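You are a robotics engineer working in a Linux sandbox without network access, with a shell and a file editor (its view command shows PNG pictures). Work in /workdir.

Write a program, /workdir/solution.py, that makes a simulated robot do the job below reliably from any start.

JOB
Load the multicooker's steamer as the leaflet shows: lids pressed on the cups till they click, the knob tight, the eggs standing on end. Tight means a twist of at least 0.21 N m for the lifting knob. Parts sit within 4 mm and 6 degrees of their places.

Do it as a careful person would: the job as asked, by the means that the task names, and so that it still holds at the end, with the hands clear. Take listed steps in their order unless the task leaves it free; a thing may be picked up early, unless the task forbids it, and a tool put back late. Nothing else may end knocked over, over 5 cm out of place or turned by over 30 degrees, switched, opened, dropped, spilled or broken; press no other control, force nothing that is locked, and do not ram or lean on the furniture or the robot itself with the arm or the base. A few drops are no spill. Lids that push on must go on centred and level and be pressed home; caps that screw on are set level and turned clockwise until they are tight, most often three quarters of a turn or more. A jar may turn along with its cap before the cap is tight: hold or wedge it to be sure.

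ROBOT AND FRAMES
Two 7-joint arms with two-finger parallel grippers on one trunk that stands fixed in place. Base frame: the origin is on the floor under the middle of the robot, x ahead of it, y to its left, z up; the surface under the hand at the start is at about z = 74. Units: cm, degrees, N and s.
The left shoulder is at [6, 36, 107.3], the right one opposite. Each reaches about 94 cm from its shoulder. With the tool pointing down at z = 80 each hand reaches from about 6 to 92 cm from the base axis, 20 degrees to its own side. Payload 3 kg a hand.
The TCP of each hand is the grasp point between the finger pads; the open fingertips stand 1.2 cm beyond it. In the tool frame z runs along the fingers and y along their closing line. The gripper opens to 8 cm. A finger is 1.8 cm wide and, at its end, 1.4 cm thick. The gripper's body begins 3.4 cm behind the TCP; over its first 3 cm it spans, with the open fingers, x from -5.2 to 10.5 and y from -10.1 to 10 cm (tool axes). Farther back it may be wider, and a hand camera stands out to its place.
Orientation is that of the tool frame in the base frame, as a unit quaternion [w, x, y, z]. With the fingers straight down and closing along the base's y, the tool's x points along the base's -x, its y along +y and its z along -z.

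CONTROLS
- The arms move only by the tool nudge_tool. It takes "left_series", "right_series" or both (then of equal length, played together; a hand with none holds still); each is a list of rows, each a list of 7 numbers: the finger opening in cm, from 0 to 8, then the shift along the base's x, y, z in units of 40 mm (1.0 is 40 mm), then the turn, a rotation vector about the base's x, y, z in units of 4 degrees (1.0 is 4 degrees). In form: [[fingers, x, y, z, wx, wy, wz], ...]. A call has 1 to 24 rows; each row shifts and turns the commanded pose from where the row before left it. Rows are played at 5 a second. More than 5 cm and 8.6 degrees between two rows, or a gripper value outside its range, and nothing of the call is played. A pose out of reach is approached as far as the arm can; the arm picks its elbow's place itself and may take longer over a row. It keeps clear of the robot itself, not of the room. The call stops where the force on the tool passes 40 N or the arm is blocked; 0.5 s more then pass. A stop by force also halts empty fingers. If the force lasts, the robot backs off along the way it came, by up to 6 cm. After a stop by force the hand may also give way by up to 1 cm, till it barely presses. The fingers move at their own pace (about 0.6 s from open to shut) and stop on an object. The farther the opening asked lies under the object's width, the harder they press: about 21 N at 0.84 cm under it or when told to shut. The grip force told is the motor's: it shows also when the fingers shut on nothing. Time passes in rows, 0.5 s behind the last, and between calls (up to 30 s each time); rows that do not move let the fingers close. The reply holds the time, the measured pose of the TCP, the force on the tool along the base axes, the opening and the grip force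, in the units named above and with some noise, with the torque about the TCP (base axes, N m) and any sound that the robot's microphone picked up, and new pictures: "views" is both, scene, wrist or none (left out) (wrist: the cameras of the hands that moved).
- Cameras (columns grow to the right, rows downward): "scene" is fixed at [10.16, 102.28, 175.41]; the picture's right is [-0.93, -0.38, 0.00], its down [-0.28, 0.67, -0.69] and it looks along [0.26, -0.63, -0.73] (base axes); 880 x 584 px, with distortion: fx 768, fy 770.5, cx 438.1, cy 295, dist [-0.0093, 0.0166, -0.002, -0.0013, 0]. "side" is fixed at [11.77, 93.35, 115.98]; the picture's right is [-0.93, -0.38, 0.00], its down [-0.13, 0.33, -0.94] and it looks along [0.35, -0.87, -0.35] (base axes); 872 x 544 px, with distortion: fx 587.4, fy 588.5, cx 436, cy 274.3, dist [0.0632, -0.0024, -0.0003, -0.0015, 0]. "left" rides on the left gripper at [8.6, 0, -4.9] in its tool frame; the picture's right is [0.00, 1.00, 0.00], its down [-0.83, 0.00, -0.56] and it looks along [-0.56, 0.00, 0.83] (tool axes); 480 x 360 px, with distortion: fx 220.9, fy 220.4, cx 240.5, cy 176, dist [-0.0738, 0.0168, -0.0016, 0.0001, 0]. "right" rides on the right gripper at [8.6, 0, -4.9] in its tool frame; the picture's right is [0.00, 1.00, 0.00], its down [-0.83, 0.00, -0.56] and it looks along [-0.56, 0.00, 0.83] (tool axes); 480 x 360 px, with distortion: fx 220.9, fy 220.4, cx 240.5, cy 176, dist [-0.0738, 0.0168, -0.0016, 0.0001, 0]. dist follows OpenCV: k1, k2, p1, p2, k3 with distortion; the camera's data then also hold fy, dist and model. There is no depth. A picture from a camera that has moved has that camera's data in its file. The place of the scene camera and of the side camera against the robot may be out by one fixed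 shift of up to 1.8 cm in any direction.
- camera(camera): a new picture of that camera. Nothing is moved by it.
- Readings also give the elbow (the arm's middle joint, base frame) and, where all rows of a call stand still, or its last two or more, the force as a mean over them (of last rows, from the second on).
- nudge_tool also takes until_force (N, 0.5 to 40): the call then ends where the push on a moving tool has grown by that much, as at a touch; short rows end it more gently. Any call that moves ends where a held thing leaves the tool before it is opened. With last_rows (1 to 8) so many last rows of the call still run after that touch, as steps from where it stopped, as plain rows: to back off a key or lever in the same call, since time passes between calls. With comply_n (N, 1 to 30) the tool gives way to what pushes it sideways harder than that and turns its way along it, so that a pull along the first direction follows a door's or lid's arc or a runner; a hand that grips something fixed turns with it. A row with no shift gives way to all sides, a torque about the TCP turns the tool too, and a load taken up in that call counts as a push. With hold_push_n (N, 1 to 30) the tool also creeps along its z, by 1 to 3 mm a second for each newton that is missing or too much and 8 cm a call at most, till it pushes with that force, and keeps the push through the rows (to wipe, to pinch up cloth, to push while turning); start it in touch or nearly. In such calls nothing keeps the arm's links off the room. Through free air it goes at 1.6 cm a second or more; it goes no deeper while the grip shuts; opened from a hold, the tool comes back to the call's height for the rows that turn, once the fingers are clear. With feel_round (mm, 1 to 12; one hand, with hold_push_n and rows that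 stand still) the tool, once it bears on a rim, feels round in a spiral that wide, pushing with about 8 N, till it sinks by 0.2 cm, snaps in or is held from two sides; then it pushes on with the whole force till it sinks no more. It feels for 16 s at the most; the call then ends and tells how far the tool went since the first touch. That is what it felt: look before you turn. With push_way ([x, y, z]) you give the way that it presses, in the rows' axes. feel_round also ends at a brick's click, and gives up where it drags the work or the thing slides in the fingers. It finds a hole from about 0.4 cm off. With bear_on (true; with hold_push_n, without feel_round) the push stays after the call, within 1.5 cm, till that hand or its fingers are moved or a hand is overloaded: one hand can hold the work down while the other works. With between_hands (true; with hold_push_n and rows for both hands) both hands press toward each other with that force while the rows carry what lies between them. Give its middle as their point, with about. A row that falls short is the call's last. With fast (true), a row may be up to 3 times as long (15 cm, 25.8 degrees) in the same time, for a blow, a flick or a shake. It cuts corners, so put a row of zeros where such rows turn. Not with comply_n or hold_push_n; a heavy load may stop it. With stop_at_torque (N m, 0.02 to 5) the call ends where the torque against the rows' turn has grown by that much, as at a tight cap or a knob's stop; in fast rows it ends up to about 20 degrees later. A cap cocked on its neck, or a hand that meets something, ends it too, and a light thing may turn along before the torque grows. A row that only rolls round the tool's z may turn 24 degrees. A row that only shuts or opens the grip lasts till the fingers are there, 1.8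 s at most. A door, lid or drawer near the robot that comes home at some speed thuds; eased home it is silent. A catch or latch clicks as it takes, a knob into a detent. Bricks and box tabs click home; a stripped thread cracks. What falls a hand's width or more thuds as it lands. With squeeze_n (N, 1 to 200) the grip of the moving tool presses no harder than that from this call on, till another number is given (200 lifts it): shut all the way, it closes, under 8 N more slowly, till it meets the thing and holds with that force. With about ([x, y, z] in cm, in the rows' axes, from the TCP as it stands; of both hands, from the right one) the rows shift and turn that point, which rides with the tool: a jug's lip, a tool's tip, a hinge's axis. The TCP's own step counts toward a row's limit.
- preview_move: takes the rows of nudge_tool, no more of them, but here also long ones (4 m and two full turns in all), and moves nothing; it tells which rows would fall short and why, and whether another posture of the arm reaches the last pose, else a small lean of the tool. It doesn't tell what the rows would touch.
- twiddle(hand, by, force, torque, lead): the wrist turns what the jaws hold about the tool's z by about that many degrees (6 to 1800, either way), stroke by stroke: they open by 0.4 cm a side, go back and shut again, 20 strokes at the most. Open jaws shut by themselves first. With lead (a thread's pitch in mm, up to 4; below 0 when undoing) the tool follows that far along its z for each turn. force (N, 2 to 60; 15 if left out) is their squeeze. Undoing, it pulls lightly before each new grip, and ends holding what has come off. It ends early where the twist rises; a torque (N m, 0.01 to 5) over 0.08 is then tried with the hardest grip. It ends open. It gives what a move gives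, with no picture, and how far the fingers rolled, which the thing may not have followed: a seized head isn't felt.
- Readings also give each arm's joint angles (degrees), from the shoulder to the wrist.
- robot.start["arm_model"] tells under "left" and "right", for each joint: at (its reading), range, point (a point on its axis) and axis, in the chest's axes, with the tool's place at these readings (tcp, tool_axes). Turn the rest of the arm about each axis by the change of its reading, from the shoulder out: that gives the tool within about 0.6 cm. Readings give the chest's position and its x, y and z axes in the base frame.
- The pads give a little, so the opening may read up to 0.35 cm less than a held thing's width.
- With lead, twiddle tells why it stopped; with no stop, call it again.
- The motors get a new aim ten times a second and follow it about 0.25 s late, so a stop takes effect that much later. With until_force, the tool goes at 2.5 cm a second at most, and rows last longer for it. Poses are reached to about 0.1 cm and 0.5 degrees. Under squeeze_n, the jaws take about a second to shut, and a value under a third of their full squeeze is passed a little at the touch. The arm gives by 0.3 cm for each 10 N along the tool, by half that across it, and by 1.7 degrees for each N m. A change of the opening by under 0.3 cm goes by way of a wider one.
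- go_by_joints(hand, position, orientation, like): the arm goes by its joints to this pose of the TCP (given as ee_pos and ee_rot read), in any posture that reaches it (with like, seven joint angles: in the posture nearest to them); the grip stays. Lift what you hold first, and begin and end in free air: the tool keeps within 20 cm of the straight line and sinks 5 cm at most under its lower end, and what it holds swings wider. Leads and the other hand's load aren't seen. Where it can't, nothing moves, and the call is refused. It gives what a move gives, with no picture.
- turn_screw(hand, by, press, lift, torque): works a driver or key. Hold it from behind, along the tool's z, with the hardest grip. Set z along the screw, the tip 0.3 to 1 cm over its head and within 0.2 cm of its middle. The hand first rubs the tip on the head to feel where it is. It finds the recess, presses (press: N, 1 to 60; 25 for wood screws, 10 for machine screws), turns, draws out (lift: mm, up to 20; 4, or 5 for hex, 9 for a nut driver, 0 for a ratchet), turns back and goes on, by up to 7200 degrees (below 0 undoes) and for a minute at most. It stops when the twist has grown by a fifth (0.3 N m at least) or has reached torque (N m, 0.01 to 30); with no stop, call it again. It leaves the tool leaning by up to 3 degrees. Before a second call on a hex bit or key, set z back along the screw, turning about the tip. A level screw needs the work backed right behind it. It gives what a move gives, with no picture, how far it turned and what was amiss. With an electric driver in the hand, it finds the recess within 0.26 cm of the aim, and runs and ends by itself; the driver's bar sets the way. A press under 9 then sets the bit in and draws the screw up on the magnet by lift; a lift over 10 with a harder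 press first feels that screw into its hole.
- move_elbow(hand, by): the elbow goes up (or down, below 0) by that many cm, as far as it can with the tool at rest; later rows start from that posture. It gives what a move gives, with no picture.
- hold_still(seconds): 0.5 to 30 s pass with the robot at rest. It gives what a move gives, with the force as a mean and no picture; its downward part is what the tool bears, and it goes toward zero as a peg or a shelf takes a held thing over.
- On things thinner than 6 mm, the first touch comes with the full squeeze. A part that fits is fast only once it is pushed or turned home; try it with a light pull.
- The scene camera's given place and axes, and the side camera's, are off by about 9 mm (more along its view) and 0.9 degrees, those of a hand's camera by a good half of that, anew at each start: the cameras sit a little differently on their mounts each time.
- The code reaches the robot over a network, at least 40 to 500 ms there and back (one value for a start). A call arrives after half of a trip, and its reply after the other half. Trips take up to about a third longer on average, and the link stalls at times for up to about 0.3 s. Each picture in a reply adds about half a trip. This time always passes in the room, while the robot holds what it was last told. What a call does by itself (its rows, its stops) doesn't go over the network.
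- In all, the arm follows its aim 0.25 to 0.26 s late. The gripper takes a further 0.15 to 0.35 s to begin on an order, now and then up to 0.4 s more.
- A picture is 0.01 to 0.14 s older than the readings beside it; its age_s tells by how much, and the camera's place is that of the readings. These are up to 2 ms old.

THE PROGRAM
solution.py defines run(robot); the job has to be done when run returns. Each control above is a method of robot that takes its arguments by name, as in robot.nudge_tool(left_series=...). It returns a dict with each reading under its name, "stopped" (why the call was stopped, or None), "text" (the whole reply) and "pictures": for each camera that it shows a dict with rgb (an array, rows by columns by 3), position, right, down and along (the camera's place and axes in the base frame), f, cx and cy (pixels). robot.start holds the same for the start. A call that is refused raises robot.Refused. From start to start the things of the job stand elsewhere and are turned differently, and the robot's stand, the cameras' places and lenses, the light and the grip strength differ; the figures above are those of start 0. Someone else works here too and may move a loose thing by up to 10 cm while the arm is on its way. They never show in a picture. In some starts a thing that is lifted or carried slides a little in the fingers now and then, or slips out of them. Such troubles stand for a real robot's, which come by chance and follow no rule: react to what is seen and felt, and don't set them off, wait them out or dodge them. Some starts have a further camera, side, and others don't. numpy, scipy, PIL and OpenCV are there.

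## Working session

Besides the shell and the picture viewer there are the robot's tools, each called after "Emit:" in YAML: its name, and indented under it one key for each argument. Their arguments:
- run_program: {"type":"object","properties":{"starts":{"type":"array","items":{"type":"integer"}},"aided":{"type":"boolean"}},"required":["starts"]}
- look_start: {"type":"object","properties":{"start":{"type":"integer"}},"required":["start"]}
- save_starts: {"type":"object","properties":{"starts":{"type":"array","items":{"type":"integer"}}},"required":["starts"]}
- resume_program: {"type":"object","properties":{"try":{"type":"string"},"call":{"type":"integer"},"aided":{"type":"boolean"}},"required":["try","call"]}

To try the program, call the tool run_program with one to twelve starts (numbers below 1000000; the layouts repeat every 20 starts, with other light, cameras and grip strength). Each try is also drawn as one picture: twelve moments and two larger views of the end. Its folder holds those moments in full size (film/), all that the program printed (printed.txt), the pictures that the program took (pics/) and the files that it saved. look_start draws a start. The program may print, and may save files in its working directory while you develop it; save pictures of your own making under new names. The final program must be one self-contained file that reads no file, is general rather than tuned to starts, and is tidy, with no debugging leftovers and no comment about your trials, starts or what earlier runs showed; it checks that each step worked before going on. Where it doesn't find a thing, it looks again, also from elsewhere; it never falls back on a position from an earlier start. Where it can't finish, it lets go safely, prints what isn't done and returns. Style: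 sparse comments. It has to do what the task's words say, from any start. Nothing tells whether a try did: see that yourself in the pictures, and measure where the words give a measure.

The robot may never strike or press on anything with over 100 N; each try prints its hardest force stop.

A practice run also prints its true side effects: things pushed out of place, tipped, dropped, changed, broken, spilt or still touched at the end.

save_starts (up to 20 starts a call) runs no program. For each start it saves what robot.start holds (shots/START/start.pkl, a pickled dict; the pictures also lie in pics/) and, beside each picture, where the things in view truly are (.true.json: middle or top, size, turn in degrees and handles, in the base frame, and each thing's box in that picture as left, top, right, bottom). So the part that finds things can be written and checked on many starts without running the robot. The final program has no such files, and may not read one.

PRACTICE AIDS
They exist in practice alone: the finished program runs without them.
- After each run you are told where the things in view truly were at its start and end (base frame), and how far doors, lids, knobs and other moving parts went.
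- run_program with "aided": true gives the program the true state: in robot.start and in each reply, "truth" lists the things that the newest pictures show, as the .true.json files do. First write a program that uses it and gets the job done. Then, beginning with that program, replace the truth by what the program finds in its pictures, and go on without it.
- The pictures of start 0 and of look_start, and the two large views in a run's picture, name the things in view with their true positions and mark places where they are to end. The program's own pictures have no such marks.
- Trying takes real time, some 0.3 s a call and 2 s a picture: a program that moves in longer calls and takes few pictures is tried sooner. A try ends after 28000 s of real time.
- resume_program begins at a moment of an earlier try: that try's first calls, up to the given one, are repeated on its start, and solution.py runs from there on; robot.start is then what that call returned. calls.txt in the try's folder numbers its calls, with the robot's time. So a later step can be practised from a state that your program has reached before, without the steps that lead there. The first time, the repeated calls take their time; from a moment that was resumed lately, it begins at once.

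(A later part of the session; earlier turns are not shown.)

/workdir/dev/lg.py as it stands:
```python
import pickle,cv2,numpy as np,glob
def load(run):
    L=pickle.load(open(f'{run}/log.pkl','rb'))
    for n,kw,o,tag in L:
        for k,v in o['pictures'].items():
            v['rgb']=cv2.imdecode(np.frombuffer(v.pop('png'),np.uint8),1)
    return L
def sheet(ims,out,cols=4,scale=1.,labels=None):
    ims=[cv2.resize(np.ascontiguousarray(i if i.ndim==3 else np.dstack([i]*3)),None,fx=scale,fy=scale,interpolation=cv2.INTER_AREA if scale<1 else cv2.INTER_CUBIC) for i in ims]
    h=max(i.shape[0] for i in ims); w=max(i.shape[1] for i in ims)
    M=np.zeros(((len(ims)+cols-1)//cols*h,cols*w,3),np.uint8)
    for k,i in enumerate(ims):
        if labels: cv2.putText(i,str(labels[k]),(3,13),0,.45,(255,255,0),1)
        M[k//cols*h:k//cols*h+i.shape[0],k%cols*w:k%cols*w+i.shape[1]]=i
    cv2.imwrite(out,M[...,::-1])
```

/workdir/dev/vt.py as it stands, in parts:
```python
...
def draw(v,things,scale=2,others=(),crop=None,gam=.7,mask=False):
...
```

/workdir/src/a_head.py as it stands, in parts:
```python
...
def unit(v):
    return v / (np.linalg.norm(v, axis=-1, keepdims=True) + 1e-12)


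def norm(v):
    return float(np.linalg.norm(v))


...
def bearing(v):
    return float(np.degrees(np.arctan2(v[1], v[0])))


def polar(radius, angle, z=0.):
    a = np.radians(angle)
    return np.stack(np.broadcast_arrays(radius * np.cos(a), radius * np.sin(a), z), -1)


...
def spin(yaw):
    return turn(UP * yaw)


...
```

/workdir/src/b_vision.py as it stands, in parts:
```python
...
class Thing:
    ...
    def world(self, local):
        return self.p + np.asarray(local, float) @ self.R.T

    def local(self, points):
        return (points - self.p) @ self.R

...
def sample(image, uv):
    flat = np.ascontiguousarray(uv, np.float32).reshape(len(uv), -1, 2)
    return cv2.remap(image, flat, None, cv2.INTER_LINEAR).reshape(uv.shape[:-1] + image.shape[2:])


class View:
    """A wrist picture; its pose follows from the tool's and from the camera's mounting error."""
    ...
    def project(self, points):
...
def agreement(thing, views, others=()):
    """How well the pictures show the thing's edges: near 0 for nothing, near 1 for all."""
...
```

View /workdir/view/a.png

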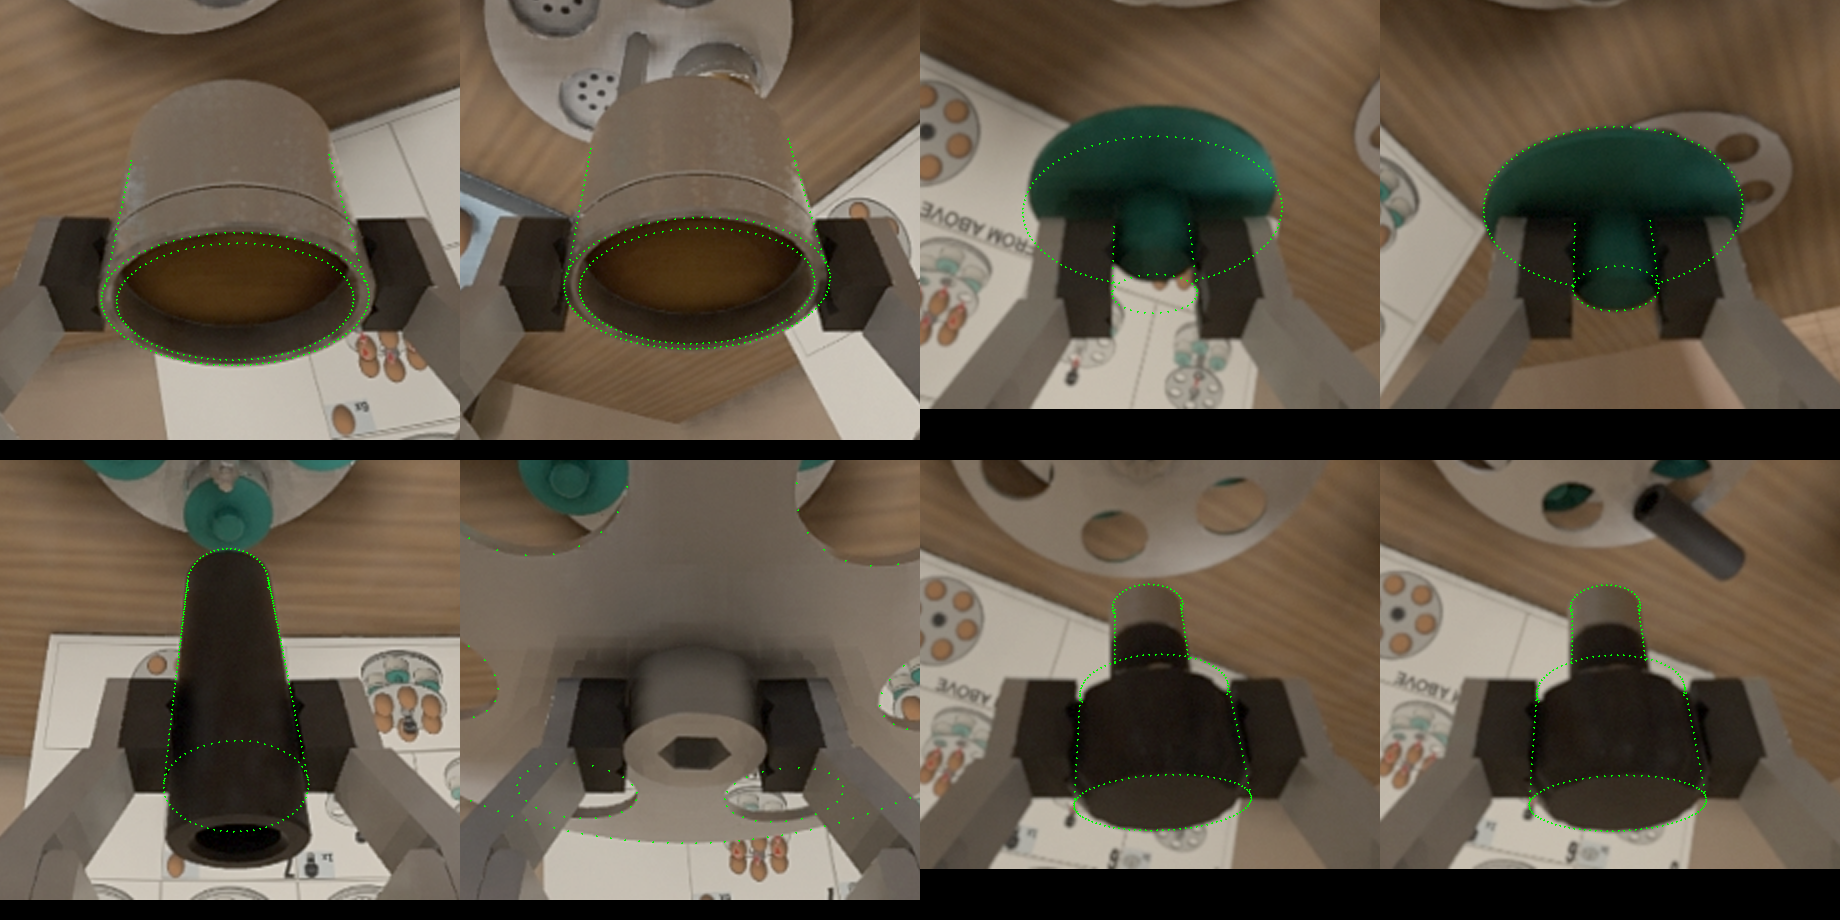

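```bash
cd /workdir; cat > dev/t9.py <<'E'
exec(open('dev/vt.py').read())
np.set_printoptions(precision=2,suppress=True,linewidth=150)
CAL={'left':np.r_[-0.462,0.083,0.106,0.11,0.12,-0.26],'right':np.r_[-0.575,-0.483,0.678,-0.43,-0.74,-0.02]}
LOG={r:pickle.load(open(f'runs/{r}_start0/log.pkl','rb')) for r in('004','005','006','009')}
def vw(r,i,h=None):
    t,hh,o=LOG[r][i]; h=h or hh; return View(o,h,CAL[h])
def ringmap(t,views,rmax,zmax):
    rs=np.arange(.2,rmax,.02); zs=np.arange(-.3,zmax,.02); M=np.zeros((len(zs),len(rs),3))
    for k,v in enumerate(views[:3]):
        b=bearing(t.local(v.eye)); a=b+np.arange(-80,81,5.)
        P=t.world(polar(rs[None,:,None],a[None,None],zs[:,None,None])); uv=v.project(P)
        n=unit(v.project(P+.01*polar(1,a+90)@t.R.T)-uv)[...,::-1]*[1,-1]
        g=np.linalg.norm(sample(v.rgb,uv+.6*n)-sample(v.rgb,uv-.6*n),axis=-1)/(sample(v.rgb,uv).mean(-1)+10)
        M[...,k]=np.minimum(g,.25).mean(-1)/.25
    im=cv2.resize((255*M**2)[::-1].astype(np.uint8),None,fx=2,fy=2)
    for r in np.arange(.5,rmax,.5):
        for z in np.arange(0,zmax,.5): cv2.drawMarker(im,(int((r-.2)*100),int((zmax-z)*100)),(255,255,255),0,9 if z%1==0 and r%1==0 else 3)
    return im
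ims=[]
# cup on table
V=[vw('004',15),vw('006',0)]
for i in(0,4,8,12): print(vw('006',i).tool_p)
t=max((fit(Thing('cup',p),V,[1,1,0,0,0,0],reaches=(8,5,3,2,1.5)) for p in([29.7,19.4,74],[37.2,30.2,74])),key=lambda t:t.score); print(t.p,t.score)
ims.append(ringmap(t,V,3,4.7))
V=[vw('004',25),vw('004',26),vw('005',1,'right')]
t=fit(Thing('knob',[35.77,-37.16,74]),V,[1,1,0,0,0,0]); print(t.p,t.score); ims.append(ringmap(t,V,2,4.7))
ims2=[draw(v,[t],4,crop=(t.middle,240),gam=.45) for v in V]+[draw(vw('005',3,'left'),[],5,crop=(vw('005',3,'right').tool_p-UP*1.3,240),gam=.45)]
V=[vw('004',22),vw('005',7,'right'),vw('005',8,'right')]; print(V[2].tool_p)
t=fit(Thing('lid',np.r_[V[2].tool_p[:2],74]),V[1:],[1,1,0,0,0,0],reaches=(8,5,3,2,1.5)); print(t.p,t.score); ims.append(ringmap(t,V,3,4.7))
V=[vw('004',11),vw('004',12),vw('009',3)]
t=fit(Thing('rack',[52.5,33.6,74],spin(-91)),V,[1,1,0,0,0,2]); print(t.p,t.score); ims.append(ringmap(t,V,2,4.7))
sheet(ims+ims2,'view/a.png',4,1)
E
python3 dev/t9.py
```

```text
[37.16 30.16 77.68]
[29.66 19.44 77.74]
[35.48 52.18 77.63]
[32.29 40.83 77.65]
[29.74 19.49 74.  ] 0.6874794262247099
[ 35.7  -37.18  74.  ] 0.2379572864811642
[ 37.29 -20.48  76.3 ]
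[ 37.27 -20.49  74.  ] 0.6473143393052833
[52.52 33.61 74.  ] 0.8853146652426623
```

View /workdir/view/a.png

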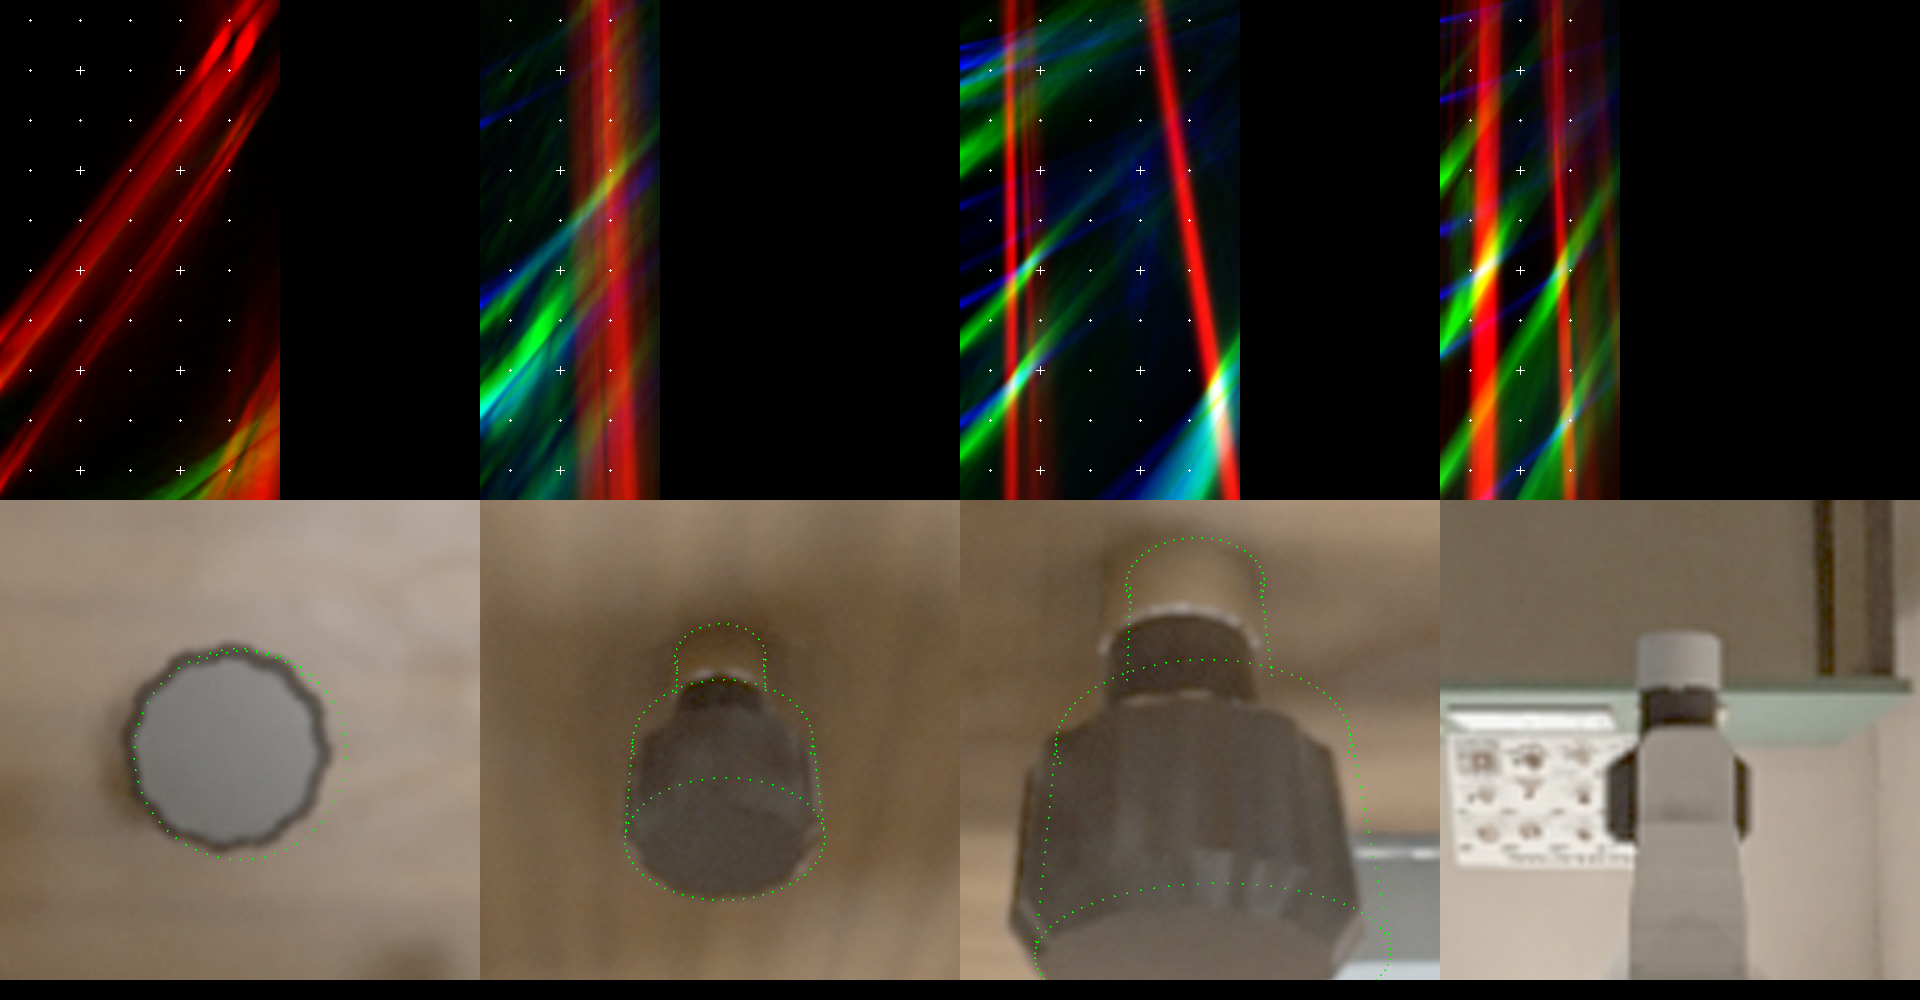

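```bash
cd /workdir; cat > dev/t10.py <<'E'
exec(open('dev/vt.py').read())
np.set_printoptions(precision=2,suppress=True,linewidth=150)
CAL={'left':np.r_[-0.462,0.083,0.106,0.11,0.12,-0.26],'right':np.r_[-0.575,-0.483,0.678,-0.43,-0.74,-0.02]}
LOG={r:pickle.load(open(f'runs/{r}_start0/log.pkl','rb')) for r in('004','005','006','009')}
def vw(r,i,h=None):
    t,hh,o=LOG[r][i]; h=h or hh; return View(o,h,CAL[h])
def held(kind,v,g,views=None):
    best=max((Thing(kind,v.tool_p-UP*(g+dz)+v.tool_R[:,0]*dx) for dx in np.arange(-.9,.9,.06) for dz in np.arange(-.4,.41,.1)),key=lambda t:agreement(t,[v]))
    return best
def tune(kind,groups,rings,sides):
    RINGS[kind]=[list(r) for r in rings]; SIDES[kind]=[list(s) for s in sides]
    G=[(g[0]() if callable(g[0]) else g[0],)+g[1:] for g in groups]
    for it in range(5):
        G=[(fit(t,V,sl,reaches=(5,3,2,1.5) if it==0 else (2,1.5)),V,sl) for t,V,sl in G]
        f=lambda:sum(agreement(t,[v]) for t,V,sl in G for v in V)
        for r in RINGS[kind]:
            z0,r0=r[2:]; best=None
            for dz in((0,) if z0 in(4.2,4.4,6.8,.8) else np.arange(-.12,.13,.04)):
                for dr in np.arange(-.06,.061,.02):
                    r[2:]=z0+dz,r0+dr; s=f()
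                    if best is None or s>best[0]: best=(s,z0+dz,r0+dr)
            r[2:]=best[1:]
        for s in SIDES[kind]:
            r0=s[0]; sc=[]
            for dr in np.arange(-.06,.061,.02): s[0]=r0+dr; sc.append((f(),r0+dr))
            s[0]=max(sc)[1]
    print(kind,np.array(RINGS[kind])[:,2:].tolist(),SIDES[kind]); 
    for t,V,sl in G: print('   ',t.p,(t.p-V[-1].tool_p),'%.1f'%t.tilt,[round(agreement(t,[v]),2) for v in V])
    return [draw(V[-1],[t],2,crop=(t.middle,170),gam=.5) for t,V,sl in G]
import builtins
T=[1,1,0,0,0,0]; H=[.5,.5,.05,0.3,.3,0]
kind=sys.argv[1]; ims=[]
if 'knob' in kind:
    SOLIDS['knob']=[(.8,0,2.3),(1.3,2.4,4.4),(1.5,2.8,4.1)]
    ims+=tune('knob',[(Thing('knob',[35.77,-37.16,74]),[vw('004',25),vw('004',26),vw('005',1,'right')],T)]+[(lambda v=v:held('knob',v,3.5),[v],H) for v in(vw('006',41),vw('009',8),vw('005',3,'right'))],
     [(0,0,4.4,1.38),(0,0,2.75,1.5),(0,0,1.1,.8),(0,0,0,.87)],[(.78,1.1,2.2),(1.53,2.8,4.1)])
if 'cup' in kind:
    SOLIDS['cup']=[(2.4,0,4.2),(2.55,.8,4.2)]
    ims+=tune('cup',[(Thing('cup',[29.74,19.49,74]),[vw('004',15),vw('006',4)],T),(Thing('cup',[37.2,30.2,74]),[vw('006',0)],T)]+[(lambda v=v:held('cup',v,3.7),[v],H) for v in(vw('006',1),vw('006',5),vw('006',9),vw('006',13))],
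     [(0,0,4.2,2.65),(0,0,4.2,2.35),(0,0,3.2,2.65),(0,0,0.05,2.5)],[(2.6,.8,3.2)])
if 'lid' in kind:
    SOLIDS['lid']=[(2.33,0,.5),(2.65,.5,.8),(.7,.8,2.2)]
    ims+=tune('lid',[(Thing('lid',[37.27,-20.49,74]),[vw('004',22),vw('005',7,'right'),vw('005',8,'right')],T)]+[(lambda v=v:held('lid',v,2.2),[v],H) for v in(vw('006',17),vw('006',21),vw('006',25),vw('006',29))],
     [(0,0,.65,2.75),(0,0,2.25,.75)],[(.8,.9,2.1)])
sheet(ims,'view/a.png',5,1)
E
time python3 dev/t10.py knob,cup,lid
```

```text
knob [[4.4, 1.2599999999999998], [2.91, 1.6], [1.1800000000000002, 0.76], [-0.07999999999999988, 0.5699999999999998]] [[np.float64(0.8), 1.1, 2.2], [np.float64(1.57), 2.8, 4.1]]
    [ 35.61 -37.42  74.  ] [-0.17 -0.3  -3.57] 0.0 [0.74, 0.5, 0.42]
    [49.38  3.88 93.7 ] [-0.44 -0.32 -3.28] 0.4 [0.63]
    [49.3   3.63 93.56] [-0.46 -0.32 -3.29] 0.4 [0.59]
    [ 47.43 -10.03  96.6 ] [-0.56 -0.   -3.33] 0.3 [0.65]
cup [[4.2, 2.65], [4.2, 2.33], [3.4800000000000004, 2.65], [0.29000000000000015, 2.58]] [[np.float64(2.62), 0.8, 3.2]]
    [29.68 19.46 74.  ] [ 0.02  0.02 -3.74] 0.0 [0.64, 0.64]
    [37.07 30.27 74.  ] [-0.09  0.11 -3.68] 0.0 [0.65]
    [55.22  4.49 90.19] [-0.09  0.09 -3.69] 0.7 [0.64]
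    [49.13  9.64 89.89] [-0.07  0.08 -4.01] 2.4 [0.42]
    [44.15  3.78 90.49] [-0.07  0.05 -3.63] 0.1 [0.59]
    [50.02 -1.44 90.28] [-0.05  0.08 -3.69] 0.2 [0.65]
lid [[0.6100000000000001, 2.71], [1.8899999999999997, 0.4899999999999998]] [[np.float64(0.8400000000000001), 0.9, 2.1]]
    [ 37.36 -20.54  74.  ] [ 0.07 -0.06 -2.3 ] 0.0 [0.77, 0.71, 0.6]
    [55.15  4.28 91.37] [-0.24 -0.15 -2.63] 0.3 [0.78]
    [49.32  9.48 91.79] [-0.1  -0.16 -2.15] 0.3 [0.75]
    [44.03  3.61 91.78] [-0.18 -0.1  -2.13] 0.3 [0.77]
    [50.14 -1.56 91.86] [-0.04 -0.04 -2.15] 0.3 [0.71]
real	0m24.030s
user	0m23.180s
sys	0m0.933s
```

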